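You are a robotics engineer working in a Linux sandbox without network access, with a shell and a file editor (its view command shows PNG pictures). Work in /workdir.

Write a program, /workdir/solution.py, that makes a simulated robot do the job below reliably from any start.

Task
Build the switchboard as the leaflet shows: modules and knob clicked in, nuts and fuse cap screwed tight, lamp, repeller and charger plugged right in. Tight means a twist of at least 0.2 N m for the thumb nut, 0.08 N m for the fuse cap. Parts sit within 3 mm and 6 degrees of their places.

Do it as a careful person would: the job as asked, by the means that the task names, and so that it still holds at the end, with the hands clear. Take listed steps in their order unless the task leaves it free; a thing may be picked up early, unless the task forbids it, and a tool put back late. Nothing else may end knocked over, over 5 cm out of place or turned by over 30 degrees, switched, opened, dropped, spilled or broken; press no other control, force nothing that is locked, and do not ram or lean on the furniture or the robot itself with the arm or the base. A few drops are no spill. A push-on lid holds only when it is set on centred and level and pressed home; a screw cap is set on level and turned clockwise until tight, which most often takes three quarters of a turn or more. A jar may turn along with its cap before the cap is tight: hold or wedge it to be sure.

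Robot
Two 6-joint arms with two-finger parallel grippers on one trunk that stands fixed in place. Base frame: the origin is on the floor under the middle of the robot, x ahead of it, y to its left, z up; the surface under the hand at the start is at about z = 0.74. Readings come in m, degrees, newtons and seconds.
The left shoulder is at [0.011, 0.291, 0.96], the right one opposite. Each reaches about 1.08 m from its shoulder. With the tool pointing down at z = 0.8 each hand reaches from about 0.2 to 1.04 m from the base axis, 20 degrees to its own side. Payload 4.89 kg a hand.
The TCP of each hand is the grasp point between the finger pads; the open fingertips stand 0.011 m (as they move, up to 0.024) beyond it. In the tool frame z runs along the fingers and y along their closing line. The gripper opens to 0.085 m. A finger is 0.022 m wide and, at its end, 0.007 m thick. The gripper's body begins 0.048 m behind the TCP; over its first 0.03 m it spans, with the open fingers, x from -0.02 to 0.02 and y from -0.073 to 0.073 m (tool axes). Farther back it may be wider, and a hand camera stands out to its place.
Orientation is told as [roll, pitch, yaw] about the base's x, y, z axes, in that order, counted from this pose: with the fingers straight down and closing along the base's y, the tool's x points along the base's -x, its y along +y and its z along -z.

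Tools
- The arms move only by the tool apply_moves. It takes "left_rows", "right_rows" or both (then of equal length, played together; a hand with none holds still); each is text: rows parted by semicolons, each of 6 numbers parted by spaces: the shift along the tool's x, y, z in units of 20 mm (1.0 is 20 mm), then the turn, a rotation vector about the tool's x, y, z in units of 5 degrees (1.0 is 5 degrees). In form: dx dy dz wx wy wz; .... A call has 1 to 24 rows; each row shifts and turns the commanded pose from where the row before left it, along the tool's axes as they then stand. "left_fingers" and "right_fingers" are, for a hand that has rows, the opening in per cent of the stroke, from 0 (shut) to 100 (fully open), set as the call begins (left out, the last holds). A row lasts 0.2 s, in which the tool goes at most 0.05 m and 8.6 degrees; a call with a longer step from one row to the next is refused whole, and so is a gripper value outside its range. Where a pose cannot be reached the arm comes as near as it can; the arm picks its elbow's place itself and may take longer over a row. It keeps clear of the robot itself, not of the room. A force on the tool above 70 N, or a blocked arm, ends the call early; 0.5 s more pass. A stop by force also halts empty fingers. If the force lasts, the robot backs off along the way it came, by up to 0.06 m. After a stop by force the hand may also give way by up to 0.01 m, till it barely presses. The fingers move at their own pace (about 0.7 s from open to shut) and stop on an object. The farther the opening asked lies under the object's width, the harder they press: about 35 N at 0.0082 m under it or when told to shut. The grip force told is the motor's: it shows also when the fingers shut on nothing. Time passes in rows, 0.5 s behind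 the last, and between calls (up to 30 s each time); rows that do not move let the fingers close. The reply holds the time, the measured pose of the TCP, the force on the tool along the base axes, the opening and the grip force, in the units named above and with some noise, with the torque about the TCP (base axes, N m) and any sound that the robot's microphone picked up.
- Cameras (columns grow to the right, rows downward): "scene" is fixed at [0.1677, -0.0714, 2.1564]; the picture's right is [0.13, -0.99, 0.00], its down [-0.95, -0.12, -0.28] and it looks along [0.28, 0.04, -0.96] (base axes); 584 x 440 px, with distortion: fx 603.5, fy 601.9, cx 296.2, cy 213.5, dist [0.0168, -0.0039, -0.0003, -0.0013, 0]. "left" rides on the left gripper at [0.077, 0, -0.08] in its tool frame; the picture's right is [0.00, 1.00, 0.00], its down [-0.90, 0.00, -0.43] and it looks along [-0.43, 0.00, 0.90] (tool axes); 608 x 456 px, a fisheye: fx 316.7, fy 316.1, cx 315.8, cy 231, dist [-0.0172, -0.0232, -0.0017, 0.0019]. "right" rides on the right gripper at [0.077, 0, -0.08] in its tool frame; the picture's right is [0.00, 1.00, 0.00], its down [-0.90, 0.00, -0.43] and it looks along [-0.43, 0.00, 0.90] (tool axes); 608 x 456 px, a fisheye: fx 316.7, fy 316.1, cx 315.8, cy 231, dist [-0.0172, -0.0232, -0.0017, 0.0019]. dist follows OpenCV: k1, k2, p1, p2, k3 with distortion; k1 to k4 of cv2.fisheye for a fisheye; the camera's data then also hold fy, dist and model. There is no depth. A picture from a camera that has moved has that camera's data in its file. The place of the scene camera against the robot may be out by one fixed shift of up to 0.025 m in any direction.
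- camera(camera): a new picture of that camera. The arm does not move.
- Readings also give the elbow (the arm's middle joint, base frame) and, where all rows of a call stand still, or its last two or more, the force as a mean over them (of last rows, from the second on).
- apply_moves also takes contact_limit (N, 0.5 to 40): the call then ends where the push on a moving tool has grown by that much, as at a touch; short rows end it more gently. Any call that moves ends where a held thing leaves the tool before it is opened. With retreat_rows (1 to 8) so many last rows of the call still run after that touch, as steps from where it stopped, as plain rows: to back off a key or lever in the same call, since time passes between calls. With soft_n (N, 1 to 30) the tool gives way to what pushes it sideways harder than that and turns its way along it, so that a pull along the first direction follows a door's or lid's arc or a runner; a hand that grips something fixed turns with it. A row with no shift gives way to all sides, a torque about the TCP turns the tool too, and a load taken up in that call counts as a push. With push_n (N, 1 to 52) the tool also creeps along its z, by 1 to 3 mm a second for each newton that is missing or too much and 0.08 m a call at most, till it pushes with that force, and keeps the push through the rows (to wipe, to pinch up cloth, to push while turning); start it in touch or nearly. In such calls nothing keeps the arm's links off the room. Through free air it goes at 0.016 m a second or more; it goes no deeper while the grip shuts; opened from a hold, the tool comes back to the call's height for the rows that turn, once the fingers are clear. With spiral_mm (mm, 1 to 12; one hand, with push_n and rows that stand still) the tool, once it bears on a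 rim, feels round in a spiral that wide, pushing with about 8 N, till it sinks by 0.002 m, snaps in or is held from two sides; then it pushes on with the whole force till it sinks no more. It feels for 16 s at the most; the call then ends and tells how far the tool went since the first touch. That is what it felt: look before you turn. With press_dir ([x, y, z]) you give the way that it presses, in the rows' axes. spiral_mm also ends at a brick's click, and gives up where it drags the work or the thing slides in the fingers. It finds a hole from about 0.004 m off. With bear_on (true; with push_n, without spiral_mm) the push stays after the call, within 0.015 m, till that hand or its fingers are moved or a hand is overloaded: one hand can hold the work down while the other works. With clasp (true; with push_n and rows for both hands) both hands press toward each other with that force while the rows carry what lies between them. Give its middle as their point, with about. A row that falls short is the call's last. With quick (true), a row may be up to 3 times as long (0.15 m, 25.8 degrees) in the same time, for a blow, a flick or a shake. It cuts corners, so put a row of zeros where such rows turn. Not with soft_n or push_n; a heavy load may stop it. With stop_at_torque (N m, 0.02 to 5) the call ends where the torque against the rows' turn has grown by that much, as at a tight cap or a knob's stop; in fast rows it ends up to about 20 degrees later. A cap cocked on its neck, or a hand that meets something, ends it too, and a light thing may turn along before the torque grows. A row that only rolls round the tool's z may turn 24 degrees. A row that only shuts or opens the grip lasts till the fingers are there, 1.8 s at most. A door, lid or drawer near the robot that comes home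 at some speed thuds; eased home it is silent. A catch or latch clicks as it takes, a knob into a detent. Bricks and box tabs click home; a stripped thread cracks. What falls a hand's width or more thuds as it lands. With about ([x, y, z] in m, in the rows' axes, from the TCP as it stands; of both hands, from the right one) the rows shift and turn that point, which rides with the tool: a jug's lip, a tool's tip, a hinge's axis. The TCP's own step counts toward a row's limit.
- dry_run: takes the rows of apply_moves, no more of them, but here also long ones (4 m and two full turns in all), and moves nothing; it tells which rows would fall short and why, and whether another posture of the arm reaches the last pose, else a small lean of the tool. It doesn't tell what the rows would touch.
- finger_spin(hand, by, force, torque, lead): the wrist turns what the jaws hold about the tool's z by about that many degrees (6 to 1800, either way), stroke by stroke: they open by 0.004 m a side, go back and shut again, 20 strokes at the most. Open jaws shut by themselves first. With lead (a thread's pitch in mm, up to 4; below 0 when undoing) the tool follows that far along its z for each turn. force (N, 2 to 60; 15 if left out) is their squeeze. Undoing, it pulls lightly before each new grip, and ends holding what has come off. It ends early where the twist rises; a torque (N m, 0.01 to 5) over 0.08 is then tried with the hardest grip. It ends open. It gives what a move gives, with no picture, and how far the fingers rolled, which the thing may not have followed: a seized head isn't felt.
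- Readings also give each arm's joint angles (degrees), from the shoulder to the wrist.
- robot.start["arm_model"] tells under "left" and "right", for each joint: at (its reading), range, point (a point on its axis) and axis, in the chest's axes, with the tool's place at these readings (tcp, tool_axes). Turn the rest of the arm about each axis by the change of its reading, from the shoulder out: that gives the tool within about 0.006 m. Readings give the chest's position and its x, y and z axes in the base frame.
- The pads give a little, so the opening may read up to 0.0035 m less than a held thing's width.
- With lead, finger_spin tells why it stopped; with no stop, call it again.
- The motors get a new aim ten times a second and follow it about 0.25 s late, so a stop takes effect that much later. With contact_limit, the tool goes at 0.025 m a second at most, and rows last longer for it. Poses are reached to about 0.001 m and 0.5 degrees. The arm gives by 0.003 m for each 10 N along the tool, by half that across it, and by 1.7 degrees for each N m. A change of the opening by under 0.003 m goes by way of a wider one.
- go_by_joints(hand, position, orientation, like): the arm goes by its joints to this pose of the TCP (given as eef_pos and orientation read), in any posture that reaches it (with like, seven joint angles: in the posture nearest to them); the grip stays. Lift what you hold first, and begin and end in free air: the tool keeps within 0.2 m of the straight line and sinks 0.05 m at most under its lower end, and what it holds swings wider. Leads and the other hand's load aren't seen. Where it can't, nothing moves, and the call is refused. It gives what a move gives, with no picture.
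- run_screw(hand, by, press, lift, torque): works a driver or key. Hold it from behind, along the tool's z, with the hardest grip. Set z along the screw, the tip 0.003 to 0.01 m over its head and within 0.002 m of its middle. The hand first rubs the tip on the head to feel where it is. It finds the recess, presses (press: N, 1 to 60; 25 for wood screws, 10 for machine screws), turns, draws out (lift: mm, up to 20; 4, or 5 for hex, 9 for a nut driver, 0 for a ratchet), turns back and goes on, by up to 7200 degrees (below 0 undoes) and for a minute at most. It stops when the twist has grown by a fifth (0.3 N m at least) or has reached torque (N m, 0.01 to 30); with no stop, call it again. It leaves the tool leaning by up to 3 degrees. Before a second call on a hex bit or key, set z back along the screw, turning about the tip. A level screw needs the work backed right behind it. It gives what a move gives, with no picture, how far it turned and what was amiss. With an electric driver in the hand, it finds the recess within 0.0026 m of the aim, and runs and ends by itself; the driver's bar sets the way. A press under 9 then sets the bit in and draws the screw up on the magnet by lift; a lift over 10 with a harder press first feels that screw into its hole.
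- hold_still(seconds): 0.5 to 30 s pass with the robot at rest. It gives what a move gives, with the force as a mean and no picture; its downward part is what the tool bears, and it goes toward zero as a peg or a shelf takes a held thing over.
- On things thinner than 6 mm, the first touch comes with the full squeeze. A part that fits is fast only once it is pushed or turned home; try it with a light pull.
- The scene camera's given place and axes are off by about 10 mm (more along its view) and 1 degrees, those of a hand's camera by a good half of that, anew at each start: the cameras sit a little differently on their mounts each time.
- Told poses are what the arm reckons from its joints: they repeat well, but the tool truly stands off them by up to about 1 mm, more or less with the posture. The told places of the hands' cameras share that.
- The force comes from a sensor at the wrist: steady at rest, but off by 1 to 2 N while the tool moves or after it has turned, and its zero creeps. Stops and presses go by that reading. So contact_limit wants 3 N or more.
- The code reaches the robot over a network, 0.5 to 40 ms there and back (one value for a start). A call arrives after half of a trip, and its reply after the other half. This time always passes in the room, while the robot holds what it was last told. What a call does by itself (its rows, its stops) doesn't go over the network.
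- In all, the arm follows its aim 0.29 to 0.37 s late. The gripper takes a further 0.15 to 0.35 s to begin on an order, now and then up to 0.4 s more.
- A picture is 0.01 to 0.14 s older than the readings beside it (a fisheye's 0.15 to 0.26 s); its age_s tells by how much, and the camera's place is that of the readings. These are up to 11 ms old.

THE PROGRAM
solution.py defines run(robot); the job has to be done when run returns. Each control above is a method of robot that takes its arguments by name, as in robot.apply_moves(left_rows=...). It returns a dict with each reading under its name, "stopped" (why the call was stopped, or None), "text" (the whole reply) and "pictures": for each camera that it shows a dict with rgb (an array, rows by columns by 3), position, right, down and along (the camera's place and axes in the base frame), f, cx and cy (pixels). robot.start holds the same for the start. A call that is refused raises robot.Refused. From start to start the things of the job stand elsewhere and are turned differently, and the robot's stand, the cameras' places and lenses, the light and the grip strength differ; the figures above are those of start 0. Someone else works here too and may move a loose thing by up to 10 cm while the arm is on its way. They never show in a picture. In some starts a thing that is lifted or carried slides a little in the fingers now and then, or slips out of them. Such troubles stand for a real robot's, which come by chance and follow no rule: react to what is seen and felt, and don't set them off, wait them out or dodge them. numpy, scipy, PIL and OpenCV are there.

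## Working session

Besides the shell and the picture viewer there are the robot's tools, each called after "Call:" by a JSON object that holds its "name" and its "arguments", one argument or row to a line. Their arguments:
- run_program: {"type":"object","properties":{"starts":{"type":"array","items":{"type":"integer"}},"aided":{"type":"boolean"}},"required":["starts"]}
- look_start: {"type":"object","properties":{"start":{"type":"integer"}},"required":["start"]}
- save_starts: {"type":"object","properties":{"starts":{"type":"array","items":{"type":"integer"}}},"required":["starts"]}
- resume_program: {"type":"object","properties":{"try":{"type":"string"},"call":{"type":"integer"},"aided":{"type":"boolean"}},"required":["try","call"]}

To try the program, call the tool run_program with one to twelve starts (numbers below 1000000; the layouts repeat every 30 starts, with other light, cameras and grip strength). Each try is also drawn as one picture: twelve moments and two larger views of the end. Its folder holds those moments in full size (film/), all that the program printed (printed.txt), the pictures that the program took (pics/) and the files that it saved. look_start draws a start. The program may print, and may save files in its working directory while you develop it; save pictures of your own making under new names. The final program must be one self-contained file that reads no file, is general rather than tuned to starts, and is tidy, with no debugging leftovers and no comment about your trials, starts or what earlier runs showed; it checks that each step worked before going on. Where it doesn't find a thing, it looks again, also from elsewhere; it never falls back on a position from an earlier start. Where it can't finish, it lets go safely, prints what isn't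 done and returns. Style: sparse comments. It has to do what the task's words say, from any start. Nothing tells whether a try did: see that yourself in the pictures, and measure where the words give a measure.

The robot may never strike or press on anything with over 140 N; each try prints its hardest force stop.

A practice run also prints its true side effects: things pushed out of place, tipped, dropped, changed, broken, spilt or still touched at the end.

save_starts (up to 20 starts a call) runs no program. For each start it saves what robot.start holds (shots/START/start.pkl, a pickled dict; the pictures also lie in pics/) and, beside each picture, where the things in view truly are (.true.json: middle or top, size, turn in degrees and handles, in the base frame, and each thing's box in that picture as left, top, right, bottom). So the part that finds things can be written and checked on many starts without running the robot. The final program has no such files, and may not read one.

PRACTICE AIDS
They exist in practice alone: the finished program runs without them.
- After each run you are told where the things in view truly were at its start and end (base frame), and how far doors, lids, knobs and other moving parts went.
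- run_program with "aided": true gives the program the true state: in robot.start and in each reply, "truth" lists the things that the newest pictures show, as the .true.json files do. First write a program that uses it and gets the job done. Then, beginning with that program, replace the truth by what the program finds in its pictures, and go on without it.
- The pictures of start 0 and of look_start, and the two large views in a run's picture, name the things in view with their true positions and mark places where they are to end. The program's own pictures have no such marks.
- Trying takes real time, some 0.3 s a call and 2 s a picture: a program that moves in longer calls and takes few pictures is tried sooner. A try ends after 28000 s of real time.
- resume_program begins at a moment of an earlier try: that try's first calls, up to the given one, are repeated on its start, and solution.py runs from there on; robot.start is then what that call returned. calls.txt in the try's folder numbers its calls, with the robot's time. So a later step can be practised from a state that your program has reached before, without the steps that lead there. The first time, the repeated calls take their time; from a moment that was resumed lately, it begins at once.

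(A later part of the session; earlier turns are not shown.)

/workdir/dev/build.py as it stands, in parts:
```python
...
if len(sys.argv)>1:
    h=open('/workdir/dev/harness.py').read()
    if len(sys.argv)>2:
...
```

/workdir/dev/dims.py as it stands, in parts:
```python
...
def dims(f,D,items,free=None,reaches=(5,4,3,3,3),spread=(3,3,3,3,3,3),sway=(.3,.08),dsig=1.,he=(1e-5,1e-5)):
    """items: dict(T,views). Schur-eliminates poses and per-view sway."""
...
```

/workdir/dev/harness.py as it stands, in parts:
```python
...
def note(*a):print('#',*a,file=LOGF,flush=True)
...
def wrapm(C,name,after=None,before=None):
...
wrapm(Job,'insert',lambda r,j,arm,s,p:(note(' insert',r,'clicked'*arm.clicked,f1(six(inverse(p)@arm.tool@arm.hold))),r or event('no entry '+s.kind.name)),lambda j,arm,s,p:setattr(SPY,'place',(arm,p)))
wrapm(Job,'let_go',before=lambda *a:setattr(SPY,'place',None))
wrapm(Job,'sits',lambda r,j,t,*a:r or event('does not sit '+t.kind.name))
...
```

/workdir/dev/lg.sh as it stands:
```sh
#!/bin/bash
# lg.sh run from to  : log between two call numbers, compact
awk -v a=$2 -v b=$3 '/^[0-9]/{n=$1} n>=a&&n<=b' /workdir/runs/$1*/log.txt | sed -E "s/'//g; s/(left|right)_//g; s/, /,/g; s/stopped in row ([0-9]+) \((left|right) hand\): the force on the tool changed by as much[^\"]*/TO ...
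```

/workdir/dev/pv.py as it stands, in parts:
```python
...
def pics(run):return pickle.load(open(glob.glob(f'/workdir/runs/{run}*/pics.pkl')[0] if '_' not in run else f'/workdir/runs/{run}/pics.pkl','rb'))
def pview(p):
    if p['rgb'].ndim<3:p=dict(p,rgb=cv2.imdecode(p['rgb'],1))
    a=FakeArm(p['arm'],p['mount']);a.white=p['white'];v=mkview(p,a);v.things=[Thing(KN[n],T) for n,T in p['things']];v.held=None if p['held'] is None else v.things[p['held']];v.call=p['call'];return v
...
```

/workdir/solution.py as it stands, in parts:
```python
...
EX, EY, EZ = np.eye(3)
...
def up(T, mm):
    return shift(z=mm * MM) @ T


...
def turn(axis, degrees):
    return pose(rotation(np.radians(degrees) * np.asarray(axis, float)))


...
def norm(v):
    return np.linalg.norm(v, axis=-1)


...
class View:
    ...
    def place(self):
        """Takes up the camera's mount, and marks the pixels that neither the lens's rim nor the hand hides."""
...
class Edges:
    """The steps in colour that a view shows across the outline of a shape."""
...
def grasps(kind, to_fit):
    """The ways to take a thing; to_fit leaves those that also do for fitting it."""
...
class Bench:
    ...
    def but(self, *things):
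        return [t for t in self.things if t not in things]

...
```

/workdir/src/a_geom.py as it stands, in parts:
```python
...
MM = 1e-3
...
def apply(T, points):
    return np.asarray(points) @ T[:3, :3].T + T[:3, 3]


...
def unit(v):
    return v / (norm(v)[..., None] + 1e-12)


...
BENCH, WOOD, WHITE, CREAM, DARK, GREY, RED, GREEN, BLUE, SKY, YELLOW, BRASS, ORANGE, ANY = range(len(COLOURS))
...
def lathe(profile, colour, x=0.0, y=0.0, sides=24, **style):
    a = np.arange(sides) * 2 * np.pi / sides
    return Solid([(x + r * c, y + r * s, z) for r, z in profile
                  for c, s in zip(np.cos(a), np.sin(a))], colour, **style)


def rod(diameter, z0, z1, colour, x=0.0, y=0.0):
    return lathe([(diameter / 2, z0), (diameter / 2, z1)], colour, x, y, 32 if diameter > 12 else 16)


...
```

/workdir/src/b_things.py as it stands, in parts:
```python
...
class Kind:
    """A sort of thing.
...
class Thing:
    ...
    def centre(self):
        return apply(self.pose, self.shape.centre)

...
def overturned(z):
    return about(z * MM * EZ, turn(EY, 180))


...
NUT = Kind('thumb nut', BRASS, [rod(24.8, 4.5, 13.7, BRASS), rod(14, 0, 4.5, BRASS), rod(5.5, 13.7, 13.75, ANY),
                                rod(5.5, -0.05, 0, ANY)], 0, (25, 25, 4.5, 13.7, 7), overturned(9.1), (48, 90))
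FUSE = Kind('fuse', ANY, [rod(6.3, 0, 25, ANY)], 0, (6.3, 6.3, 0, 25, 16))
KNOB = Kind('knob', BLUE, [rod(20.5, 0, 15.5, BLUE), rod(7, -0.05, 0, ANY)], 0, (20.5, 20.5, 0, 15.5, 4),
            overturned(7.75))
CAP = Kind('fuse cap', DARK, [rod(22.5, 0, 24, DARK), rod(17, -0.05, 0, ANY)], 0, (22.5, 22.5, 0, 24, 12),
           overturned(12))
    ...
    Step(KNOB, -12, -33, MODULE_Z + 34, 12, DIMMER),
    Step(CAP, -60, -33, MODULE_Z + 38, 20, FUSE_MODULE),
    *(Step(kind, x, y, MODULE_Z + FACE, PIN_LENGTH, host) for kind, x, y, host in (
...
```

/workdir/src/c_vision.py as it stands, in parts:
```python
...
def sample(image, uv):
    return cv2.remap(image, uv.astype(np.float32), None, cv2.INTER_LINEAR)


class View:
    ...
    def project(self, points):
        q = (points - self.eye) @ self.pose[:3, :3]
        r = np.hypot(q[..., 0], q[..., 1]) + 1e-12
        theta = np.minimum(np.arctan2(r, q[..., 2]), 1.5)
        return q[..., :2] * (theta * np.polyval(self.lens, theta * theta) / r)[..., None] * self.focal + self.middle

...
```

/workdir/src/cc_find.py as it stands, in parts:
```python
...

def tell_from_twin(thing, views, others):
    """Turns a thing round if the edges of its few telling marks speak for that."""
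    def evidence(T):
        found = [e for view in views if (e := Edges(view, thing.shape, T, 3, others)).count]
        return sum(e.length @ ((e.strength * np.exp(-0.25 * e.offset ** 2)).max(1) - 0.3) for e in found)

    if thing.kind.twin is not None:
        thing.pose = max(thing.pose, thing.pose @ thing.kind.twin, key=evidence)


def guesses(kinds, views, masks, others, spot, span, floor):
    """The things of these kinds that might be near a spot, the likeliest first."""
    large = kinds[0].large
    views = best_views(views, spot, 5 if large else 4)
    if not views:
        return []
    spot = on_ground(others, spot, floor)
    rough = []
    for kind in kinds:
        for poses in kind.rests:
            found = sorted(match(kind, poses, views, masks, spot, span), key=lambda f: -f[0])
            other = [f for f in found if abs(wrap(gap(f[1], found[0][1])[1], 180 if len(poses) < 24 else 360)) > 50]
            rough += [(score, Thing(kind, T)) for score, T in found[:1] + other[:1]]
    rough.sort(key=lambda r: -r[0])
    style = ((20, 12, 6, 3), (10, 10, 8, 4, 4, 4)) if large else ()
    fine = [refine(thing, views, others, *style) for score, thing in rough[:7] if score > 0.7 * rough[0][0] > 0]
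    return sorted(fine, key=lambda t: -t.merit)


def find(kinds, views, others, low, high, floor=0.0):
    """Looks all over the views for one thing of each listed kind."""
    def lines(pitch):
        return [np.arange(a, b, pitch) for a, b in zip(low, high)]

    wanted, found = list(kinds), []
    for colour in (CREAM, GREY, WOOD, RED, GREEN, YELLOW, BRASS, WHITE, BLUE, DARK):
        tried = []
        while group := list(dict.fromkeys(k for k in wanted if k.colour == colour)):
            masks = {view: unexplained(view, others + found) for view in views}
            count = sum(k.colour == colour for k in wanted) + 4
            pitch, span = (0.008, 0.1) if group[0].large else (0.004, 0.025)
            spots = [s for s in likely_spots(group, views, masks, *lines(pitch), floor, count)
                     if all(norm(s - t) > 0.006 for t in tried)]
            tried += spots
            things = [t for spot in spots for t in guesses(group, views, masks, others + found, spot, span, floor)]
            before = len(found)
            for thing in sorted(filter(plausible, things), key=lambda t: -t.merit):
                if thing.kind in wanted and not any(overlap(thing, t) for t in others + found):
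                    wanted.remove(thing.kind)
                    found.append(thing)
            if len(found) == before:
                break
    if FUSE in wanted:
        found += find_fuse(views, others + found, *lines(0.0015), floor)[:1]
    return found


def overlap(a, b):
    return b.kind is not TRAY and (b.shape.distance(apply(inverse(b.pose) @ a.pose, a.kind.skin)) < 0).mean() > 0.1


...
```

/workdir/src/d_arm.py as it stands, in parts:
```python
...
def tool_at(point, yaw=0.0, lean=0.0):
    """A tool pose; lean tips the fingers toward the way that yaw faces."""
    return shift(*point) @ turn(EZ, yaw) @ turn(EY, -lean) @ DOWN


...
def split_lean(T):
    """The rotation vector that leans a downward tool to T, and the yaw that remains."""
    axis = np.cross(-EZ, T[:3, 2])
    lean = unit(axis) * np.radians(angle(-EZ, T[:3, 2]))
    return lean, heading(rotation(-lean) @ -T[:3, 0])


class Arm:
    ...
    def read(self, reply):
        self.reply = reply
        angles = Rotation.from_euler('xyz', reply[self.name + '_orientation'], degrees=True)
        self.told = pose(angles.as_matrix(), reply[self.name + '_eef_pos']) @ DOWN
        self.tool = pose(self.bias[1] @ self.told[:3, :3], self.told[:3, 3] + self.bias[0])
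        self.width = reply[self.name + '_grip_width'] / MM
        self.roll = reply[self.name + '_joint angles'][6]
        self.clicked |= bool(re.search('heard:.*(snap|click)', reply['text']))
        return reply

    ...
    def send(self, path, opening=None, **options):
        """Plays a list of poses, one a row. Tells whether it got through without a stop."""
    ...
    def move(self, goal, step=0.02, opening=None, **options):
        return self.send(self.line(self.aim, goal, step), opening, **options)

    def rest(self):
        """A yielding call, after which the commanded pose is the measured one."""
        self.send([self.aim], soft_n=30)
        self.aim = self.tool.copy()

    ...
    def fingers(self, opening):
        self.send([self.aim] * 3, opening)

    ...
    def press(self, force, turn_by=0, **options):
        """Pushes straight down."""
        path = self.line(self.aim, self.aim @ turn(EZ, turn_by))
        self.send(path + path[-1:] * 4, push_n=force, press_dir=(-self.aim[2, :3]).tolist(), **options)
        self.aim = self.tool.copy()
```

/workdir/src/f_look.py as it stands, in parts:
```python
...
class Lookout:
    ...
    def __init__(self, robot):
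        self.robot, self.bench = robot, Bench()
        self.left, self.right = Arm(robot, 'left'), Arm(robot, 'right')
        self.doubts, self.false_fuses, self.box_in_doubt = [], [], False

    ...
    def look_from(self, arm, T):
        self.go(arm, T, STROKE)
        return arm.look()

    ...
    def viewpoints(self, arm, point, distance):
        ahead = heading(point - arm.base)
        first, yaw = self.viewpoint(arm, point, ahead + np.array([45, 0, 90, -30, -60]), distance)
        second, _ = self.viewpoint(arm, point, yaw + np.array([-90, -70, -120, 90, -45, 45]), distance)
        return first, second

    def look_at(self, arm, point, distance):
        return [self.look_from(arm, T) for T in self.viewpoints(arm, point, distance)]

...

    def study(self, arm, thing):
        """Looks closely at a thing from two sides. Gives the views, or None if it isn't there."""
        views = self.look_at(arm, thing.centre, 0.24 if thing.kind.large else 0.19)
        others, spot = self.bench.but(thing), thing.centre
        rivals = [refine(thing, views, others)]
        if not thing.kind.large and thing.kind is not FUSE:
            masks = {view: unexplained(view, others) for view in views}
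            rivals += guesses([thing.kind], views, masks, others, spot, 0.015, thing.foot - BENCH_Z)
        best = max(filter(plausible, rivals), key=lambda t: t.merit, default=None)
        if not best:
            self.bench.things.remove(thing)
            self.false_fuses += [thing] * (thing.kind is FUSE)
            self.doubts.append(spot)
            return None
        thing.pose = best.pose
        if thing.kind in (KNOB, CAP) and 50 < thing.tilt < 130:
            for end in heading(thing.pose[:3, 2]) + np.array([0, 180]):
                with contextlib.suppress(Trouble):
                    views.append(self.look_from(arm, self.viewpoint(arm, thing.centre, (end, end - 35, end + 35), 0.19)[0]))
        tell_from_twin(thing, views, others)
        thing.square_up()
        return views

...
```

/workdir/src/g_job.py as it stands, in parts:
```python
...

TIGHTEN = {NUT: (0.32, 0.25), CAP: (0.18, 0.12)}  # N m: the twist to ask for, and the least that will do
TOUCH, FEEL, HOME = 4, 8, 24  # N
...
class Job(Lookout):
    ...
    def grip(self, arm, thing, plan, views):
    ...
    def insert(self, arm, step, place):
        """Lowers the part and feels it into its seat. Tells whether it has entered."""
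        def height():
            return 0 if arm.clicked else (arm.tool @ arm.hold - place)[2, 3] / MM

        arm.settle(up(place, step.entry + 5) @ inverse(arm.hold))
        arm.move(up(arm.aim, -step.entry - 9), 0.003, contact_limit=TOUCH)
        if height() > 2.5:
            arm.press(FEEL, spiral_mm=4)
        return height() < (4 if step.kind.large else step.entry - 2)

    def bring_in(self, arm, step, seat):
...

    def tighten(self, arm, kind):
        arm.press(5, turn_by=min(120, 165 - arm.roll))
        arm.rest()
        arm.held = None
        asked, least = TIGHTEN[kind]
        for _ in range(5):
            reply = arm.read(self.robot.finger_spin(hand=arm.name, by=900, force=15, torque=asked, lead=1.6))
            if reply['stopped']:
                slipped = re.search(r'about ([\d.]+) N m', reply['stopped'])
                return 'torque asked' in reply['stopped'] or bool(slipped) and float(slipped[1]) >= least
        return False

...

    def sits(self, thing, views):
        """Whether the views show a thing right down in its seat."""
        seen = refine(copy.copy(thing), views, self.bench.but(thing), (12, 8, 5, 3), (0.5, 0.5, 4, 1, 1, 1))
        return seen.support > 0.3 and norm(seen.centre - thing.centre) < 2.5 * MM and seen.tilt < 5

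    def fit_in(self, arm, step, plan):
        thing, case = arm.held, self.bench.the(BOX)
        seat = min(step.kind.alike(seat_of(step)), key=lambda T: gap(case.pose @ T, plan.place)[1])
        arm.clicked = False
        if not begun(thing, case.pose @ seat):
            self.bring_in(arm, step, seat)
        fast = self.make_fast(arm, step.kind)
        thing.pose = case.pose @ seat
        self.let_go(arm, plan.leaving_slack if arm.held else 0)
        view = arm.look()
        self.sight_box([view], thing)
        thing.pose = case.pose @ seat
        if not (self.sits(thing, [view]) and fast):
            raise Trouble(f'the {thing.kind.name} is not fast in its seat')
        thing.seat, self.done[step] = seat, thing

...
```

View /workdir/view/a.png

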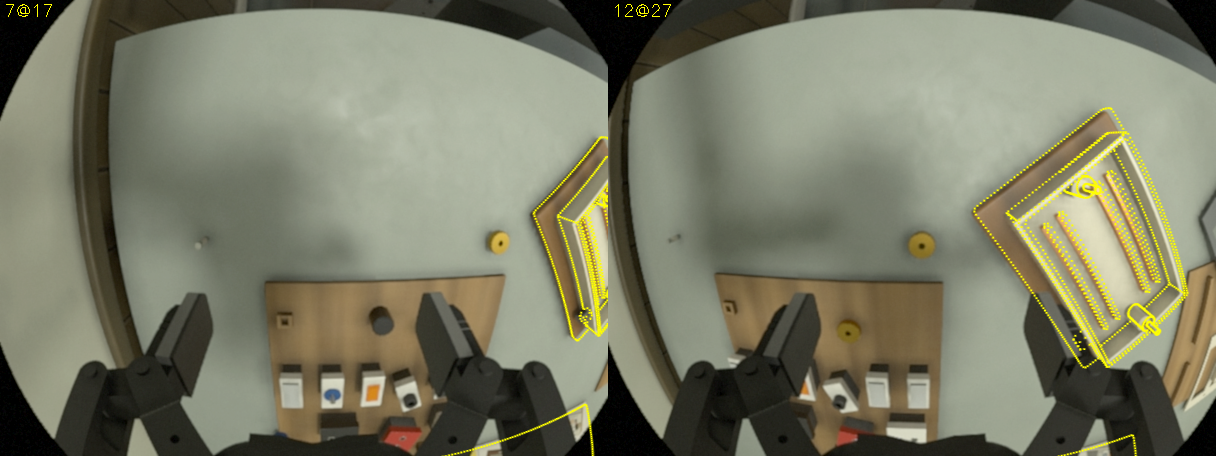

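```bash
cd /workdir && cat > dev/t9.py <<'E'
from pv import *
from dims import dims
import re
items=[]
for run in('024_start11','024_start4','024_start25','024_start3'):
    P=pics(run);L=open(f'runs/{run}/log.txt').read()
    for m in re.finditer(r'refine grip fuse cap \[(\d+, [\d, ]+)\]',L):
        V=[pview(P[i]) for i in dict.fromkeys(eval(m[1]))];t=[t for t in V[-1].things if t.kind is CAP][0]
        items.append(dict(T=t.pose,views=V,others=[o for o in V[-1].things if o is not t],run=run))
def hollow(T,views,r=8):
    a=np.arange(24)*np.pi/12;ring=np.c_[np.cos(a),np.sin(a),0*a]*r*MM;tot=0
    for v in views:
        facing=-T[:3,2]@unit(v.eye-T[:3,3])
        uv=v.project(apply(T,ring*np.array([.6,1.2])[:,None,None]))
        if facing>.2 and sample(v.free,uv).min()>.9:
            i,o=sample(v.image,uv).mean(-1)+3
            tot+=facing*(np.log(np.percentile(o,30)/np.percentile(i,20))-.25)
    return tot
for it in items:
    a,b=hollow(it['T'],it['views']),hollow(it['T']@CAP.twin,it['views']);print(it['run'],[v.call for v in it['views']][0],'%.2f %.2f'%(a,b),end=' | ')
    if b>a:it['T']=it['T']@CAP.twin
print()
def f(D):return [rod(D['d'],0,D['h'],DARK),lathe([(D['d']/2,D['h']),(D['e']/2,D['t'])],DARK,sides=32,crease=30),rod(D['m'],-.05,0,ANY)]
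def g(D):return [lathe([(D['d']/2,0),(D['d']/2,D['t']-D['c']),(D['d']/2-D['c'],D['t'])],DARK,sides=32),rod(D['m'],-.05,0,ANY)]
import copy as cp
for c in(0.5,1,1.5):
    its=[dict(i) for i in items];dims(g,dict(d=22.5,t=24,c=c,m=16),its,['d','t','m'])
    print([round((i['T'][2,3]-.748)*1e3,1) for i in its if i['T'][2,2]>.9])
E
python dev/t9.py
```

```text
024_start11 449 -1.32 0.00 | 024_start11 465 -0.05 0.51 | 024_start11 486 4.79 0.00 | 024_start11 502 0.95 -0.07 | 024_start11 523 -1.42 0.00 | 024_start11 540 -0.02 0.46 | 024_start11 561 4.60 0.00 | 024_start11 577 1.05 -0.08 | 024_start4 437 -1.34 0.00 | 024_start4 453 -0.11 0.45 | 024_start4 474 4.93 0.00 | 024_start4 491 1.24 -0.11 | 024_start4 513 -1.30 0.00 | 024_start4 529 0.44 -0.41 | 024_start4 550 0.00 -0.85 | 024_start25 449 -1.19 0.00 | 024_start25 465 -0.02 0.39 | 024_start25 486 5.07 0.00 | 024_start25 502 0.94 -0.06 | 024_start25 523 -1.23 0.00 | 024_start25 539 -0.09 0.43 | 024_start25 560 4.66 0.00 | 024_start25 576 0.96 -0.10 | 024_start3 423 -1.14 0.00 | 024_start3 439 -0.17 0.52 | 024_start3 460 5.30 0.00 | 024_start3 477 0.94 -0.11 | 024_start3 499 0.00 -0.59 | 
{'d': 22.26, 't': 24.82, 'm': 17.23} support 0.647
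[np.float64(0.2), np.float64(-1.3), np.float64(-1.4), np.float64(-1.3), np.float64(-0.7), np.float64(0.9), np.float64(-1.7), np.float64(0.1), np.float64(-0.7)]
{'d': 22.37, 't': 24.93, 'm': 17.1} support 0.670
[np.float64(-0.1), np.float64(0.1), np.float64(0.3), np.float64(0.2), np.float64(-0.6), np.float64(0.4), np.float64(-0.3), np.float64(-0.1), np.float64(-0.5)]
{'d': 22.44, 't': 25.08, 'm': 16.98} support 0.673
[np.float64(0.1), np.float64(0.2), np.float64(0.6), np.float64(0.6), np.float64(-0.3), np.float64(0.6), np.float64(0.0), np.float64(0.1), np.float64(-0.2)]
```

```bash
cd /workdir && cat > dev/ed.py <<'E'
def sub(f,a,b):
    f='/workdir/'+f;s=open(f).read();assert s.count(a)==1,(f,a,s.count(a));open(f,'w').write(s.replace(a,b))
def between(f,a,b,new):
    f='/workdir/'+f;s=open(f).read();assert s.count(a)==1,(f,a,s.count(a));i=s.index(a);j=s.index(b,i) if b else len(s);open(f,'w').write(s[:i]+new+s[j:])
E
PYTHONPATH=dev python - <<'E'
from ed import *
between('src/b_things.py',"CAP = Kind(","LAMP = ","""CAP = Kind('fuse cap', DARK, [lathe([(11.2, 0), (11.2, 23.7), (9.9, 25)], DARK, sides=32), rod(17, -0.05, 0, ANY)],
           0, (22.5, 22.5, 0, 24, 12), overturned(12.5))
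""")
sub('src/b_things.py',"MODULE_Z + 38, 20,","MODULE_Z + 37.5, 20,")
between('src/cc_find.py',"def tell_from_twin","def guesses",'''def tell_from_twin(thing, views, others):
    """Turns a thing round if its few telling marks speak for that."""
    def edges(T):
        found = [e for view in views if (e := Edges(view, thing.shape, T, 3, others)).count]
        return sum(e.length @ ((e.strength * np.exp(-0.25 * e.offset ** 2)).max(1) - 0.3) for e in found)

    def dark_mouth(T):
        rim, total = thing.shape.solids[-1].corners, 0.0
        for view in views:
            facing = T[:3, 2] @ unit(T[:3, 3] - view.eye)
            uv = view.project(apply(T, [0.6 * rim, rim + 1.3 * MM * unit(rim)]))
            if facing > 0.2 and sample(view.free, uv).min() > 0.9:
                inner, outer = sample(view.image, uv).mean(-1) + 3
                total += facing * (np.log(np.percentile(outer, 30) / np.percentile(inner, 20)) - 0.22)
        return total

    if thing.kind.twin is not None:
        thing.pose = max(thing.pose, thing.pose @ thing.kind.twin, key=dark_mouth if thing.kind in (KNOB, CAP) else edges)


''')
sub('src/cc_find.py',"""                if thing.kind in wanted and not any(overlap(thing, t) for t in others + found):""",
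"""                inside = min(np.r_[thing.centre[:2] - low, high - thing.centre[:2]]) > 0.015
                if thing.kind in wanted and inside and not any(overlap(thing, t) for t in others + found):""")
sub('src/cc_find.py',"return [np.arange(a, b, pitch) for a, b in zip(low, high)]","return [np.arange(a + 0.01, b - 0.01, pitch) for a, b in zip(low, high)]")
s=open('/workdir/src/f_look.py').read().replace('false_fuses','phantoms');open('/workdir/src/f_look.py','w').write(s)
sub('src/f_look.py',"""        views = self.look_at(arm, thing.centre, 0.24 if thing.kind.large else 0.19)
        others, spot = self.bench.but(thing), thing.centre
""","""        others, spot = self.bench.but(thing), thing.centre
        try:
            stations = self.viewpoints(arm, spot, 0.24 if thing.kind.large else 0.19)
        except Trouble:
            return self.strike_out(thing)
        views = [self.look_from(arm, T) for T in stations]
""")
sub('src/f_look.py',"""            self.bench.things.remove(thing)
            self.phantoms += [thing] * (thing.kind is FUSE)
            self.doubts.append(spot)
            return None
""","""            return self.strike_out(thing)
""")
sub('src/f_look.py',"""    def study(self""","""    def strike_out(self, thing):
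        \"\"\"Gives up a thing's place. What fails twice at one spot only looks like it from afar.\"\"\"
        self.bench.things.remove(thing)
        self.doubts.append(thing.centre)
        again = any(norm(t.centre - thing.centre) < 0.01 for t in self.struck_out)
        (self.phantoms if again or thing.kind is FUSE else self.struck_out).append(thing)

    def study(self""")
sub('src/f_look.py',"self.doubts, self.phantoms, self.box_in_doubt = [], [], False","self.doubts, self.struck_out, self.phantoms = [], [], []\n        self.box_in_doubt = False")
sub('src/g_job.py',"if height() > 2.5:\n","if height() > min(step.entry / 2, 6):\n")
sub('src/g_job.py',"TIGHTEN = {NUT: (0.32, 0.25), CAP: (0.18, 0.12)}","TIGHTEN = {NUT: (0.3, 0.22), CAP: (0.15, 0.1)}")
between('src/g_job.py',"    def tighten(","    def sits(",'''    def twist(self, arm, torque):
        """One slow stroke with the hardest grip. Gives the twist that it took."""
        opening = arm.width
        arm.fingers(0)
        arm.rest()
        before = arm.twist
        arm.send([arm.aim @ turn(EZ, 1.5 * (i + 1)) for i in range(24)], stop_at_torque=torque)
        held = arm.twist
        arm.fingers(opening)
        return before - held

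    def tighten(self, arm, kind, place):
        """Runs a part down its thread and tightens it. Tells whether it took the twist."""
        arm.held = None
        asked, least = TIGHTEN[kind]
        level = up(place @ grasps(kind, True)[0].pose, 2)[2, 3]
        for _ in range(6):
            stopped = arm.read(self.robot.finger_spin(hand=arm.name, by=800, force=15, torque=0.08, lead=1))['stopped']
            arm.aim = arm.tool.copy()
            yaw = split_lean(arm.tool)[1] + max(0, arm.roll - 110)
            arm.move(tool_at((*arm.tool[:2, 3], level), yaw))
            if stopped and self.twist(arm, asked) >= least:
                return True
        return False

    def make_fast(self, arm, kind, place):
        """Pushes or screws home a part that has entered its seat. Tells whether that felt right."""
        if kind in TIGHTEN:
            return self.tighten(arm, kind, place)
        if kind.large:
            arm.press(FEEL)
        elif kind is not FUSE:
            arm.press(HOME)
            if not arm.clicked:
                arm.press(HOME + 8)
        return True

''')
sub('src/g_job.py',"""            self.bring_in(arm, step, seat)
        fast = self.make_fast(arm, step.kind)
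""","""            self.bring_in(arm, step, seat)
            if step.kind in TIGHTEN:
                arm.press(FEEL)
                arm.press(5, turn_by=min(120, 165 - arm.roll))
                arm.rest()
        fast = self.make_fast(arm, step.kind, case.pose @ seat)
""")
sub('src/d_arm.py',"        self.clicked |=","        self.twist = self.tool[:3, 2] @ reply[self.name + '_torque']\n        self.clicked |=")
sub('dev/harness.py',"wrapm(Job,'let_go'","wrapm(Job,'twist',lambda r,*a:note(' twist %.2f'%r))\nimport warnings;warnings.simplefilter('ignore',UserWarning)\nwrapm(Job,'let_go'")
E
python dev/build.py dev/e0.py && python -c "import ast;ast.parse(open('solution.py').read())" && dev/lg.sh 024_start11 44 48 200 | grep -v "# "; dev/lg.sh 024_start11 314 318 300 | grep -v "# "; cat dev/tfind.py
```

```text
44 t105 l {contact_limit: 6,rows: 2} p[496.5 313.3 776.6] o[-3.6,-2.7,49.6] F[0.0,0.2,0.0] w62.3 g0.1 
45 t106 l {fingers: 0.0,rows: 3} p[496.4 313.4 776.6] o[-3.6,-2.7,49.6] F[-0.2,0.4,0.5] w50.2 g37.4 
46 t108 l {rows: 4} p[496.2 313.1 806.7] o[-3.7,-2.8,49.6] F[0.2,0.2,0.0] w0.0 g28.3 [stopped in row 4 (left hand): the held thing left the tool;RESET]
47 t110 l {fingers: 7.03,rows: 3} p[496.2 313.1 806.7] o[-3.7,-2.8,49.6] F[0.0,0.0,0.1] w6.1 g0.1 
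48 t111 l {soft_n: 30,rows: 1} p[496.2 313.1 806.7] o[-3.7,-2.8,49.6] F[-0.2,0.4,-0.2] w6.1 g0.2 
314 t638 l {contact_limit: 6,rows: 2} p[774.2 319.2 798.3] o[0.1,0.2,77.5] F[-0.9,0.4,0.4] w19.8 g0.0 
315 t640 l {fingers: 0.0,rows: 3} p[774.2 319.3 798.1] o[0.1,0.2,78.0] F[-0.8,-0.3,0.7] w8.0 g37.5 
316 t641 l {rows: 4} p[774.3 319.3 828.2] o[0.1,0.2,78.0] F[-0.7,-0.3,-1.6] w8.0 g37.7 
317 t643 l {rows: 18} p[764.7 191.3 895.2] o[0.2,0.3,51.0] F[-0.8,0.1,-1.4] w0.0 g30.9 [heard: thud,stopped in row 10 (left hand): the held thing left the tool;RESET]
318 t645 l {fingers: 7.03,rows: 3} p[764.8 194.3 896.1] o[0.1,0.2,51.4] F[-0.2,-1.2,-1.1] w6.1 g0.1 
from lib import *
PARTS=[WHITE_SOCKET,RED_SOCKET,BLACK_SOCKET,SWITCH,SWITCH,SWITCH,FUSE_MODULE,PILOT,DIMMER,NUT,NUT,KNOB,CAP,CHARGER,REPELLER,LAMP]
NM={BOX:'surface box',GRID:'module grid',COVER:'cover plate',SWITCH:'switch module',PILOT:'pilot module',DIMMER:'dimmer module',FUSE_MODULE:'fuse module',NUT:'thumb nut',CAP:'fuse cap',WHITE_SOCKET:'socket module',RED_SOCKET:'socket module',BLACK_SOCKET:'socket module',FUSE:'cartridge fuse'}
def one(n):
    V,A,tr=load(n);o=room(tr);t0=time.time();L=[v for v in V if v.tag=='lsurvey'];R=[v for v in V if v.tag=='rsurvey']
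    lo=(.3,-.57+o[1]);hi=(1.02+o[0],.5)
    th=find([BOX,COVER,GRID],L,[],lo,hi);t1=time.time()
    th+=find([TRAY],R,th,lo,hi);t2=time.time()
    th.append(find_leaflet(L,[]))
    th+=find(PARTS,R,th,lo,hi);t3=time.time();msg=[]
    for k in set(PARTS+[BOX,COVER,GRID,TRAY]):
        if sum(t.kind is k for t in th)<max(1,PARTS.count(k)):msg.append('MISSING '+k.name)
    for t in th:
        c=[q for q in tr if q['name']==NM.get(t.kind)];tilt=angle(t.pose[:3,2],EZ)
        if c:
            q=min(c,key=lambda q:norm(q['centre']-t.centre));d=(t.centre-q['centre'])*1e3;dy=wrap(heading(t.pose[:3,0])-q['yaw'],t.kind.period) if t.kind.period and tilt<45 else 0
            if norm(d)>3 or abs(tilt-q['tilt'])>5 or abs(dy)>3:msg.append(f"{t.kind.name} d={d.round(0)} tilt {tilt:.0f}/{q['tilt']} dyaw {dy:.0f}")
        if t.kind is TRAY and abs(heading(t.pose[:3,0]))>2:msg.append('tray '+str(six(t.pose)))
        if t.kind is not LEAFLET and (t.support<.5 or t.likeness<.6):msg.append(f'({t.kind.name} s{t.support:.2f} l{t.likeness:.2f})')
    print(n,'%.0f %.0f %.0f'%(t1-t0,t2-t1,t3-t2),'; '.join(msg))
    return [(t.kind.name,t.pose) for t in th]
if __name__=='__main__':
    ns=[int(a) for a in sys.argv[1:]] or range(30);colour_table()
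    r=pmap(one,ns)
    if len(ns)==30:pickle.dump(r,open('dev/found.pkl','wb'))
```

Call:
{"name": "run_program", "arguments": {
  "starts": [25,0,12,16,5]
}}

```text
start 25: the program ran to its end; ended at 2732 s after 961 calls; force stops 0; side effects: none; picture: runs/025_start25/film.png
truly, at the start (base frame, m): surface box middle [0.635, 0.039, 0.777], turned 148.0 degrees; module grid middle [0.575, 0.313, 0.756], turned 180.0 degrees; cover plate middle [0.768, 0.349, 0.772], turned -87.0 degrees; cartridge fuse middle [0.529, -0.42, 0.752], turned 59.0 degrees; socket module middle [0.717, -0.171, 0.764], turned -106.0 degrees; switch module middle [0.653, -0.155, 0.766], turned -90.0 degrees; switch module middle [0.625, -0.194, 0.766], turned -88.0 degrees; socket module middle [0.738, -0.245, 0.764], turned -90.0 degrees; fuse module middle [0.653, -0.243, 0.77], turned -90.0 degrees; pilot module middle [0.653, -0.287, 0.765], turned -90.0 degrees; dimmer module middle [0.653, -0.331, 0.771], turned -90.0 degrees; switch module middle [0.628, -0.386, 0.766], turned -12.0 degrees; socket module middle [0.738, -0.32, 0.764], turned -90.0 degrees; thumb nut middle [0.509, -0.218, 0.747], turned 125.0 degrees; thumb nut middle [0.573, -0.225, 0.755], turned -90.0 degrees; fuse cap middle [0.547, -0.334, 0.76], turned 8.0 degrees
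truly, at the end (base frame, m): surface box middle [0.634, 0.037, 0.777], turned 148.0 degrees; module grid middle [0.633, 0.037, 0.792], turned 148.0 degrees; cover plate middle [0.634, 0.037, 0.81], turned 148.0 degrees; cartridge fuse middle [0.701, 0.033, 0.823], turned 145.0 degrees; socket module middle [0.656, -0.016, 0.794], turned -32.0 degrees; switch module middle [0.605, 0.016, 0.795], turned 148.0 degrees; switch module middle [0.626, 0.003, 0.795], turned 148.0 degrees; socket module middle [0.575, 0.035, 0.794], turned -32.0 degrees; fuse module middle [0.701, 0.033, 0.8], turned 146.0 degrees; pilot module middle [0.681, 0.047, 0.794], turned 148.0 degrees; dimmer module middle [0.661, 0.059, 0.8], turned -32.0 degrees; switch module middle [0.64, 0.072, 0.795], turned -33.0 degrees; socket module middle [0.61, 0.091, 0.794], turned -32.0 degrees; thumb nut middle [0.558, 0.085, 0.812], turned 161.0 degrees; thumb nut middle [0.71, -0.011, 0.812], turned -153.0 degrees; fuse cap middle [0.701, 0.033, 0.827], turned 5.0 degrees
Stopped: the fuse cap is not fast in its seat
Not fitted: fuse cap, charger, repeller, lamp
calls 961 pics 132 real 3357 cpu 57 334:TROUBLE the thumb nut is not fast in its seat; 388:TROUBLE the thumb nut is not fast in its seat; 583:TROUBLE the fuse cap is not fast in its seat; 637:TROUBLE the fuse cap is not fast in its seat; 691:TROUBLE the fuse cap is not fast in its seat; 744:TROUBLE the fuse cap is not fast in its seat; 797:TROUBLE the fuse cap is not fast in its seat; 850:TROUBLE the fuse cap is not fast in its seat; 903:TROUBLE the fuse cap is not fast in its seat; 956:TROUBLE the fuse cap is not fast in its seat

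start 0: the program ran to its end; ended at 1849 s after 735 calls; force stops 0; side effects: none; picture: runs/025_start0/film.png
truly, at the start (base frame, m): surface box middle [0.463, 0.035, 0.777], turned 125.0 degrees; module grid middle [0.498, 0.312, 0.756], turned 24.0 degrees; cover plate middle [0.703, 0.383, 0.772], turned -80.0 degrees; cartridge fuse middle [0.574, -0.447, 0.752], turned -96.0 degrees; socket module middle [0.688, -0.17, 0.764], turned -90.0 degrees; switch module middle [0.603, -0.155, 0.766], turned -90.0 degrees; switch module middle [0.603, -0.199, 0.766], turned -90.0 degrees; socket module middle [0.688, -0.245, 0.764], turned -90.0 degrees; fuse module middle [0.603, -0.243, 0.77], turned -90.0 degrees; pilot module middle [0.603, -0.287, 0.765], turned -90.0 degrees; dimmer module middle [0.603, -0.331, 0.771], turned -90.0 degrees; switch module middle [0.637, -0.455, 0.758], turned -14.0 degrees; socket module middle [0.688, -0.32, 0.764], turned -90.0 degrees; thumb nut middle [0.523, -0.165, 0.755], turned -90.0 degrees; thumb nut middle [0.457, -0.199, 0.747], turned -157.0 degrees; fuse cap middle [0.511, -0.342, 0.76], turned 31.0 degrees
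truly, at the end (base frame, m): surface box middle [0.462, 0.034, 0.777], turned 125.0 degrees; module grid middle [0.463, 0.034, 0.792], turned 125.0 degrees; cover plate middle [0.463, 0.034, 0.81], turned -55.0 degrees; cartridge fuse middle [0.574, -0.447, 0.752], turned -96.0 degrees; socket module middle [0.463, -0.024, 0.794], turned -55.0 degrees; switch module middle [0.483, 0.063, 0.795], turned -55.0 degrees; switch module middle [0.443, 0.006, 0.795], turned 125.0 degrees; socket module middle [0.408, 0.055, 0.794], turned -55.0 degrees; fuse module middle [0.524, 0.004, 0.799], turned 125.0 degrees; pilot module middle [0.51, 0.024, 0.794], turned -55.0 degrees; dimmer module middle [0.497, 0.044, 0.801], turned -55.0 degrees; switch module middle [0.429, 0.026, 0.795], turned 125.0 degrees; socket module middle [0.462, 0.093, 0.794], turned -55.0 degrees; thumb nut middle [0.514, -0.039, 0.812], turned -104.0 degrees; thumb nut middle [0.457, -0.199, 0.747], turned -157.0 degrees; fuse cap middle [0.511, -0.342, 0.76], turned 31.0 degrees
Stopped: the thumb nut is not fast in its seat
Not fitted: thumb nut, thumb nut, fuse, knob, fuse cap, charger, repeller, lamp
calls 735 pics 107 real 2205 cpu 47 153:detour switch; 356:TROUBLE the thumb nut is not fast in its seat; 409:TROUBLE the thumb nut is not fast in its seat; 463:TROUBLE the thumb nut is not fast in its seat; 516:TROUBLE the thumb nut is not fast in its seat; 569:TROUBLE the thumb nut is not fast in its seat; 623:TROUBLE the thumb nut is not fast in its seat; 677:TROUBLE the thumb nut is not fast in its seat; 730:TROUBLE the thumb nut is not fast in its seat

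start 12: the program ran to its end; ended at 1820 s after 719 calls; force stops 0; side effects: none; picture: runs/025_start12/film.png
truly, at the start (base frame, m): surface box middle [0.681, -0.079, 0.777], turned -83.0 degrees; module grid middle [0.392, 0.0, 0.747], turned -85.0 degrees; cover plate middle [0.678, 0.236, 0.772], turned -91.0 degrees; cartridge fuse middle [0.539, -0.498, 0.76], turned 38.0 degrees; socket module middle [0.688, -0.27, 0.764], turned -90.0 degrees; switch module middle [0.603, -0.255, 0.766], turned -90.0 degrees; switch module middle [0.603, -0.299, 0.766], turned -90.0 degrees; socket module middle [0.688, -0.345, 0.764], turned -90.0 degrees; fuse module middle [0.603, -0.343, 0.77], turned -90.0 degrees; pilot module middle [0.622, -0.395, 0.765], turned 132.0 degrees; dimmer module middle [0.573, -0.46, 0.771], turned 80.0 degrees; switch module middle [0.442, -0.552, 0.758], turned 24.0 degrees; socket module middle [0.688, -0.42, 0.764], turned -90.0 degrees; thumb nut middle [0.535, -0.273, 0.755], turned -59.0 degrees; thumb nut middle [0.441, -0.26, 0.747], turned 175.0 degrees; fuse cap middle [0.426, -0.331, 0.752], turned -176.0 degrees
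truly, at the end (base frame, m): surface box middle [0.68, -0.08, 0.777], turned -83.0 degrees; module grid middle [0.679, -0.08, 0.792], turned -83.0 degrees; cover plate middle [0.679, -0.079, 0.81], turned -83.0 degrees; cartridge fuse middle [0.539, -0.498, 0.76], turned 38.0 degrees; socket module middle [0.706, -0.028, 0.794], turned -83.0 degrees; switch module middle [0.648, -0.096, 0.796], turned -83.0 degrees; switch module middle [0.71, -0.064, 0.795], turned 98.0 degrees; socket module middle [0.718, -0.123, 0.794], turned -83.0 degrees; fuse module middle [0.639, -0.024, 0.799], turned -83.0 degrees; pilot module middle [0.642, -0.048, 0.794], turned -83.0 degrees; dimmer module middle [0.646, -0.072, 0.8], turned -83.0 degrees; switch module middle [0.714, -0.087, 0.795], turned 97.0 degrees; socket module middle [0.653, -0.132, 0.794], turned -83.0 degrees; thumb nut middle [0.669, 0.01, 0.812], turned -88.0 degrees; thumb nut middle [0.441, -0.26, 0.747], turned 175.0 degrees; fuse cap middle [0.426, -0.331, 0.752], turned -176.0 degrees
Stopped: the thumb nut is not fast in its seat
Not fitted: thumb nut, thumb nut, fuse, knob, fuse cap, charger, repeller, lamp
calls 719 pics 104 real 2097 cpu 45 340:TROUBLE the thumb nut is not fast in its seat; 394:TROUBLE the thumb nut is not fast in its seat; 447:TROUBLE the thumb nut is not fast in its seat; 500:TROUBLE the thumb nut is not fast in its seat; 553:TROUBLE the thumb nut is not fast in its seat; 607:TROUBLE the thumb nut is not fast in its seat; 661:TROUBLE the thumb nut is not fast in its seat; 714:TROUBLE the thumb nut is not fast in its seat

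start 16: the program ran to its end; ended at 1954 s after 798 calls; force stops 0; side effects: none; picture: runs/025_start16/film.png
truly, at the start (base frame, m): surface box middle [0.665, -0.047, 0.777], turned -84.0 degrees; module grid middle [0.44, 0.31, 0.752], turned 100.0 degrees; cover plate middle [0.785, 0.266, 0.758], turned -177.0 degrees; cartridge fuse middle [0.481, -0.564, 0.752], turned 177.0 degrees; socket module middle [0.688, -0.27, 0.764], turned -90.0 degrees; switch module middle [0.601, -0.235, 0.766], turned 111.0 degrees; switch module middle [0.575, -0.302, 0.766], turned -86.0 degrees; socket module middle [0.688, -0.345, 0.764], turned -90.0 degrees; fuse module middle [0.603, -0.343, 0.77], turned -90.0 degrees; pilot module middle [0.603, -0.387, 0.765], turned -90.0 degrees; dimmer module middle [0.603, -0.431, 0.771], turned -90.0 degrees; switch module middle [0.533, -0.557, 0.758], turned 132.0 degrees; socket module middle [0.688, -0.42, 0.764], turned -90.0 degrees; thumb nut middle [0.41, -0.26, 0.747], turned -114.0 degrees; thumb nut middle [0.49, -0.347, 0.755], turned -97.0 degrees; fuse cap middle [0.456, -0.406, 0.751], turned -91.0 degrees
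truly, at the end (base frame, m): surface box middle [0.665, -0.047, 0.777], turned -84.0 degrees; module grid middle [0.665, -0.048, 0.792], turned -84.0 degrees; cover plate middle [0.665, -0.048, 0.81], turned 96.0 degrees; cartridge fuse middle [0.481, -0.564, 0.752], turned 177.0 degrees; socket module middle [0.693, 0.003, 0.794], turned -84.0 degrees; switch module middle [0.7, -0.056, 0.796], turned -84.0 degrees; switch module middle [0.634, -0.063, 0.795], turned 95.0 degrees; socket module middle [0.703, -0.092, 0.794], turned -84.0 degrees; fuse module middle [0.627, 0.009, 0.799], turned 96.0 degrees; pilot module middle [0.629, -0.015, 0.794], turned 95.0 degrees; dimmer module middle [0.632, -0.039, 0.8], turned 96.0 degrees; switch module middle [0.697, -0.032, 0.795], turned -84.0 degrees; socket module middle [0.638, -0.099, 0.794], turned -84.0 degrees; thumb nut middle [0.41, -0.26, 0.747], turned -114.0 degrees; thumb nut middle [0.656, 0.042, 0.812], turned -109.0 degrees; fuse cap middle [0.456, -0.406, 0.751], turned -91.0 degrees
Stopped: the thumb nut is not fast in its seat
Not fitted: thumb nut, thumb nut, fuse, knob, fuse cap, charger, repeller, lamp
calls 798 pics 120 real 2344 cpu 50 219:does not sit fuse module; 219:TROUBLE the fuse module is not fast in its seat; 238:does not sit fuse module; 238:TROUBLE the fuse module is not fast in its seat; 257:does not sit fuse module; 257:TROUBLE the fuse module is not fast in its seat; 277:does not sit fuse module; 277:TROUBLE the fuse module is not fast in its seat; 419:TROUBLE the thumb nut is not fast in its seat; 473:TROUBLE the thumb nut is not fast in its seat; 527:TROUBLE the thumb nut is not fast in its seat; 580:TROUBLE the thumb nut is not fast in its seat; 633:TROUBLE the thumb nut is not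 fast in its seat; 687:TROUBLE the thumb nut is not fast in its seat; 740:TROUBLE the thumb nut is not fast in its seat; 793:TROUBLE

start 5: the program ran to its end; ended at 1816 s after 721 calls; force stops 0; side effects: none; picture: runs/025_start5/film.png
truly, at the start (base frame, m): surface box middle [0.619, -0.017, 0.777], turned -100.0 degrees; module grid middle [0.481, 0.261, 0.752], turned -89.0 degrees; cover plate middle [0.737, 0.304, 0.772], turned -90.0 degrees; cartridge fuse middle [0.548, -0.489, 0.752], turned -170.0 degrees; socket module middle [0.746, -0.216, 0.764], turned -118.0 degrees; switch module middle [0.653, -0.205, 0.766], turned -90.0 degrees; switch module middle [0.653, -0.249, 0.766], turned -90.0 degrees; socket module middle [0.738, -0.295, 0.764], turned -90.0 degrees; fuse module middle [0.653, -0.293, 0.77], turned -90.0 degrees; pilot module middle [0.653, -0.337, 0.765], turned -90.0 degrees; dimmer module middle [0.653, -0.381, 0.771], turned -90.0 degrees; switch module middle [0.64, -0.475, 0.758], turned -113.0 degrees; socket module middle [0.738, -0.37, 0.764], turned -90.0 degrees; thumb nut middle [0.599, -0.197, 0.755], turned 121.0 degrees; thumb nut middle [0.526, -0.264, 0.751], turned -119.0 degrees; fuse cap middle [0.503, -0.389, 0.752], turned -96.0 degrees
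truly, at the end (base frame, m): surface box middle [0.617, -0.019, 0.777], turned -99.0 degrees; module grid middle [0.616, -0.019, 0.792], turned -99.0 degrees; cover plate middle [0.617, -0.019, 0.81], turned 81.0 degrees; cartridge fuse middle [0.548, -0.489, 0.752], turned -170.0 degrees; socket module middle [0.656, 0.023, 0.794], turned -99.0 degrees; switch module middle [0.651, -0.013, 0.795], turned -99.0 degrees; switch module middle [0.582, -0.026, 0.795], turned -99.0 degrees; socket module middle [0.642, -0.072, 0.794], turned -99.0 degrees; fuse module middle [0.593, 0.045, 0.799], turned 81.0 degrees; pilot module middle [0.59, 0.021, 0.794], turned 81.0 degrees; dimmer module middle [0.585, -0.002, 0.8], turned 81.0 degrees; switch module middle [0.648, -0.036, 0.795], turned -99.0 degrees; socket module middle [0.576, -0.062, 0.794], turned -98.0 degrees; thumb nut middle [0.631, 0.07, 0.812], turned 166.0 degrees; thumb nut middle [0.526, -0.264, 0.751], turned -120.0 degrees; fuse cap middle [0.503, -0.389, 0.752], turned -96.0 degrees
Stopped: the thumb nut is not fast in its seat
Not fitted: thumb nut, thumb nut, fuse, knob, fuse cap, charger, repeller, lamp
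calls 721 pics 104 real 2225 cpu 45 341:TROUBLE the thumb nut is not fast in its seat; 394:TROUBLE the thumb nut is not fast in its seat; 448:TROUBLE the thumb nut is not fast in its seat; 502:TROUBLE the thumb nut is not fast in its seat; 556:TROUBLE the thumb nut is not fast in its seat; 610:TROUBLE the thumb nut is not fast in its seat; 663:TROUBLE the thumb nut is not fast in its seat; 716:TROUBLE the thumb nut is not fast in its seat
```

```bash
cd /workdir; sed -i 's/ s\/ M\\\[\[^\]\]\*\\\]\/\/;//' dev/lg.sh; cat > dev/lm.sh <<'E'
#!/bin/bash
/workdir/dev/lg.sh $1 $2 $3 ${4:-260} | grep -v "# at"
E
chmod +x dev/lm.sh; dev/lm.sh 025_start5 296 318 250; grep -h "# *twist" runs/025_start{5,25}/log.txt | awk '{printf "%s ",$3}'
```

```text
296 t560 r {soft_n: 30,rows: 3} p[ 598.1 -196. 807.1] o[-0.1,0.0,-45.3] F[-0.1,0.1,-0.1] M[0.0,-0.01,0.01] w36.4 g0.1 
297 t561 r {contact_limit: 6,rows: 2} p[ 597.9 -195.9 778.9] o[-0.1,0.0,-44.8] F[-0.2,0.0,0.0] M[-0.02,-0.02,0.0] w36.4 g0.1 
298 t563 r {fingers: 0.0,rows: 3} p[ 597.8 -195.9 778.9] o[0.2,-0.4,-44.8] F[-0.4,-0.3,0.0] M[0.04,-0.06,0.0] w25.2 g38.1 
299 t565 r {rows: 4} p[ 598.1 -195.9 808.8] o[0.0,-0.1,-44.8] F[-0.1,-0.2,-0.8] M[0.02,-0.03,-0.01] w25.2 g37.6 
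300 t569 r {rows: 18} p[634.3 70.9 859.7] o[-0.2,-0.6,35.1] F[1.2,0.5,3.5] M[-0.1,0.0,-0.02] w25.2 g38.0 
301 pic 74
# fit check_hold [74] 0.3 -0.0 -0.0 0.0 -0.1 -0.0 s0.80
# fit check_hold [74] -0.1 0.0 -0.3 -0.1 -0.0 -0.0 s0.79
# fit check_hold [74] -0.1 -0.0 0.1 0.0 -1.7 0.0 s0.82
# fit sight_box [74] 0.8 -0.5 -3.1 0.0 -0.0 -0.1 s0.69
# fit take_aim [74] 0.1 -0.7 -0.0 0.0 -0.0 0.0 s0.71
302 t570 r {soft_n: 30,rows: 1} p[634.3 70.9 859.8] o[-0.2,-0.6,35.1] F[-0.1,0.1,-0.4] M[-0.01,-0.01,-0.02] w25.2 g37.9 
303 t572 r {soft_n: 30,rows: 4} p[632.1 70.3 850.1] o[0.2,-0.3,35.6] F[0.0,-0.5,-0.4] M[0.07,0.02,0.01] w25.2 g37.9 
304 t572 r {soft_n: 30,rows: 2} p[633.5 71. 848.9] o[0.2,-0.3,35.1] F[-0.2,0.7,-0.8] M[-0.09,-0.02,-0.01] w25.2 g37.9 
305 t574 r {contact_limit: 4,rows: 7} p[633.7 71.3 841.7] o[0.2,-0.3,35.1] F[0.2,0.1,0.2] M[0.03,0.0,0.0] w25.2 g37.7 ["TOUCH5"]
306 t591 r {push_n: 8,spiral_mm: 4,rows: 5} p[631.4 70.3 839.7] o[-0.2,0.5,34.3] F[8.4,4.9,4.5] M[-0.02,-0.25,0.01] w25.2 g37.7 [went: [-0.0024,-0.001,-0.0019]]
# insert True -0.9 1.7 4.2 0.5 0.6 -1.0
307 t593 r {push_n: 8,rows: 5} p[631.3 70.3 839.7] o[-0.2,0.4,34.3] F[7.6,4.2,6.1] M[0.03,-0.29,0.0] w25.2 g38.0 
308 t597 r {push_n: 5,rows: 19} p[631. 69.9 839.3] o[-0.4,0.0,-85.4] F[5.5,-0.1,3.7] M[0.16,-0.03,0.04] w25.2 g37.9 
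309 t598 r {soft_n: 30,rows: 1} p[631. 69.9 839.3] o[-0.3,-0.1,-85.4] F[6.3,0.2,8.8] M[0.13,-0.18,0.01] w25.2 g37.5 
310 t660 r finger_spin {by: 800,force: 15,torque: 0.08,lead: 1} p[630.2 70.2 836.6] o[-0.5,1.3,14.9] F[0.5,0.7,4.4] M[-0.09,-0.16,-0.02] w38.4 g0.0 [fingers rolled: 800.0,strokes: 6]
311 t661 r {rows: 1} p[629.8 70.1 837.7] o[0.0,-0.1,14.9] F[0.1,0.8,4.0] M[-0.12,-0.2,-0.02] w38.4 g0.0 
312 t716 r finger_spin {by: 800,force: 15,torque: 0.08,lead: 1} p[630.3 70. 835.9] o[0.0,-0.8,-65.1] F[-0.9,-0.4,0.5] M[0.08,-0.18,0.01] w38.4 g0.1 [fingers rolled: 800.0,strokes: 6]
313 t717 r {rows: 1} p[630.4 70.3 837.2] o[0.0,0.0,-65.1] F[-0.9,0.1,0.5] M[-0.01,-0.17,0.01] w38.4 g0.0 
314 t764 r finger_spin {by: 800,force: 15,torque: 0.08,lead: 1} p[630.9 70.6 836. ] o[-0.2,-0.8,38.1] F[0.6,0.4,5.4] M[-0.07,-0.17,-0.03] w38.0 g0.1 [fingers rolled: 422.0,strokes: 5,stopped: the twist at the wrist rose to the torque asked for]
315 t765 r {rows: 1} p[630.9 70.8 837.4] o[-0.2,-0.1,38.1] F[0.6,0.3,5.1] M[-0.05,-0.19,-0.02] w38.0 g0.0 
316 t767 r {fingers: 0.0,rows: 3} p[630.9 70.7 837.5] o[-0.2,-0.1,38.1] F[0.9,0.0,5.8] M[-0.02,-0.17,-0.02] w25.2 g37.6 
317 t768 r {soft_n: 30,rows: 1} p[630.9 70.7 837.5] o[-0.2,-0.1,38.1] F[0.3,0.1,0.0] M[-0.02,0.0,0.0] w25.2 g38.0 
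318 t774 r {stop_at_torque: 0.3,rows: 24} p[631.2 70.6 837.4] o[-0.2,-0.1,16.8] F[-1.4,-0.1,-1.2] M[0.0,-0.07,-0.17] w25.2 g37.7 [stopped in row 15 (right hand): the torque grew by the amount asked;RESET]
-0.17 -0.24 -0.12 -0.08 -0.15 -0.13 -0.15 -0.14 -0.20 -0.12 -0.22 -0.16 -0.14 -0.08 -0.17 -0.15 -0.15 -0.16 -0.10 -0.07 -0.18 -0.18 -0.10 -0.15 -0.15 -0.15 -0.13 -0.08 -0.20 -0.22 -0.15 -0.16 -0.14 -0.14 -0.19 -0.13 -0.15 -0.15 -0.18 -0.15 -0.07 -0.13 -0.17 -0.10 -0.20 -0.21 0.01 0.02 -0.00 0.03 0.01 0.06 0.12 0.04 0.02 0.19 0.13 -0.00 0.21 0.18 0.03 0.25 0.02 0.25 0.01 -0.02 -0.09 0.04 -0.08 -0.00 -0.02 0.00 -0.01 -0.05 -0.08 -0.06 0.02 -0.06 0.00 -0.02 -0.03 -0.04 0.00 -0.06 -0.02 -0.06 -0.07 -0.00 -0.02 0.04 0.01 -0.00 -0.03 -0.00 0.02 0.02 -0.03 -0.01 -0.06 -0.03 -0.06 0.02 0.02 -0.01 -0.01 -0.04 0.05 0.01 -0.01 -0.02 0.02 
```

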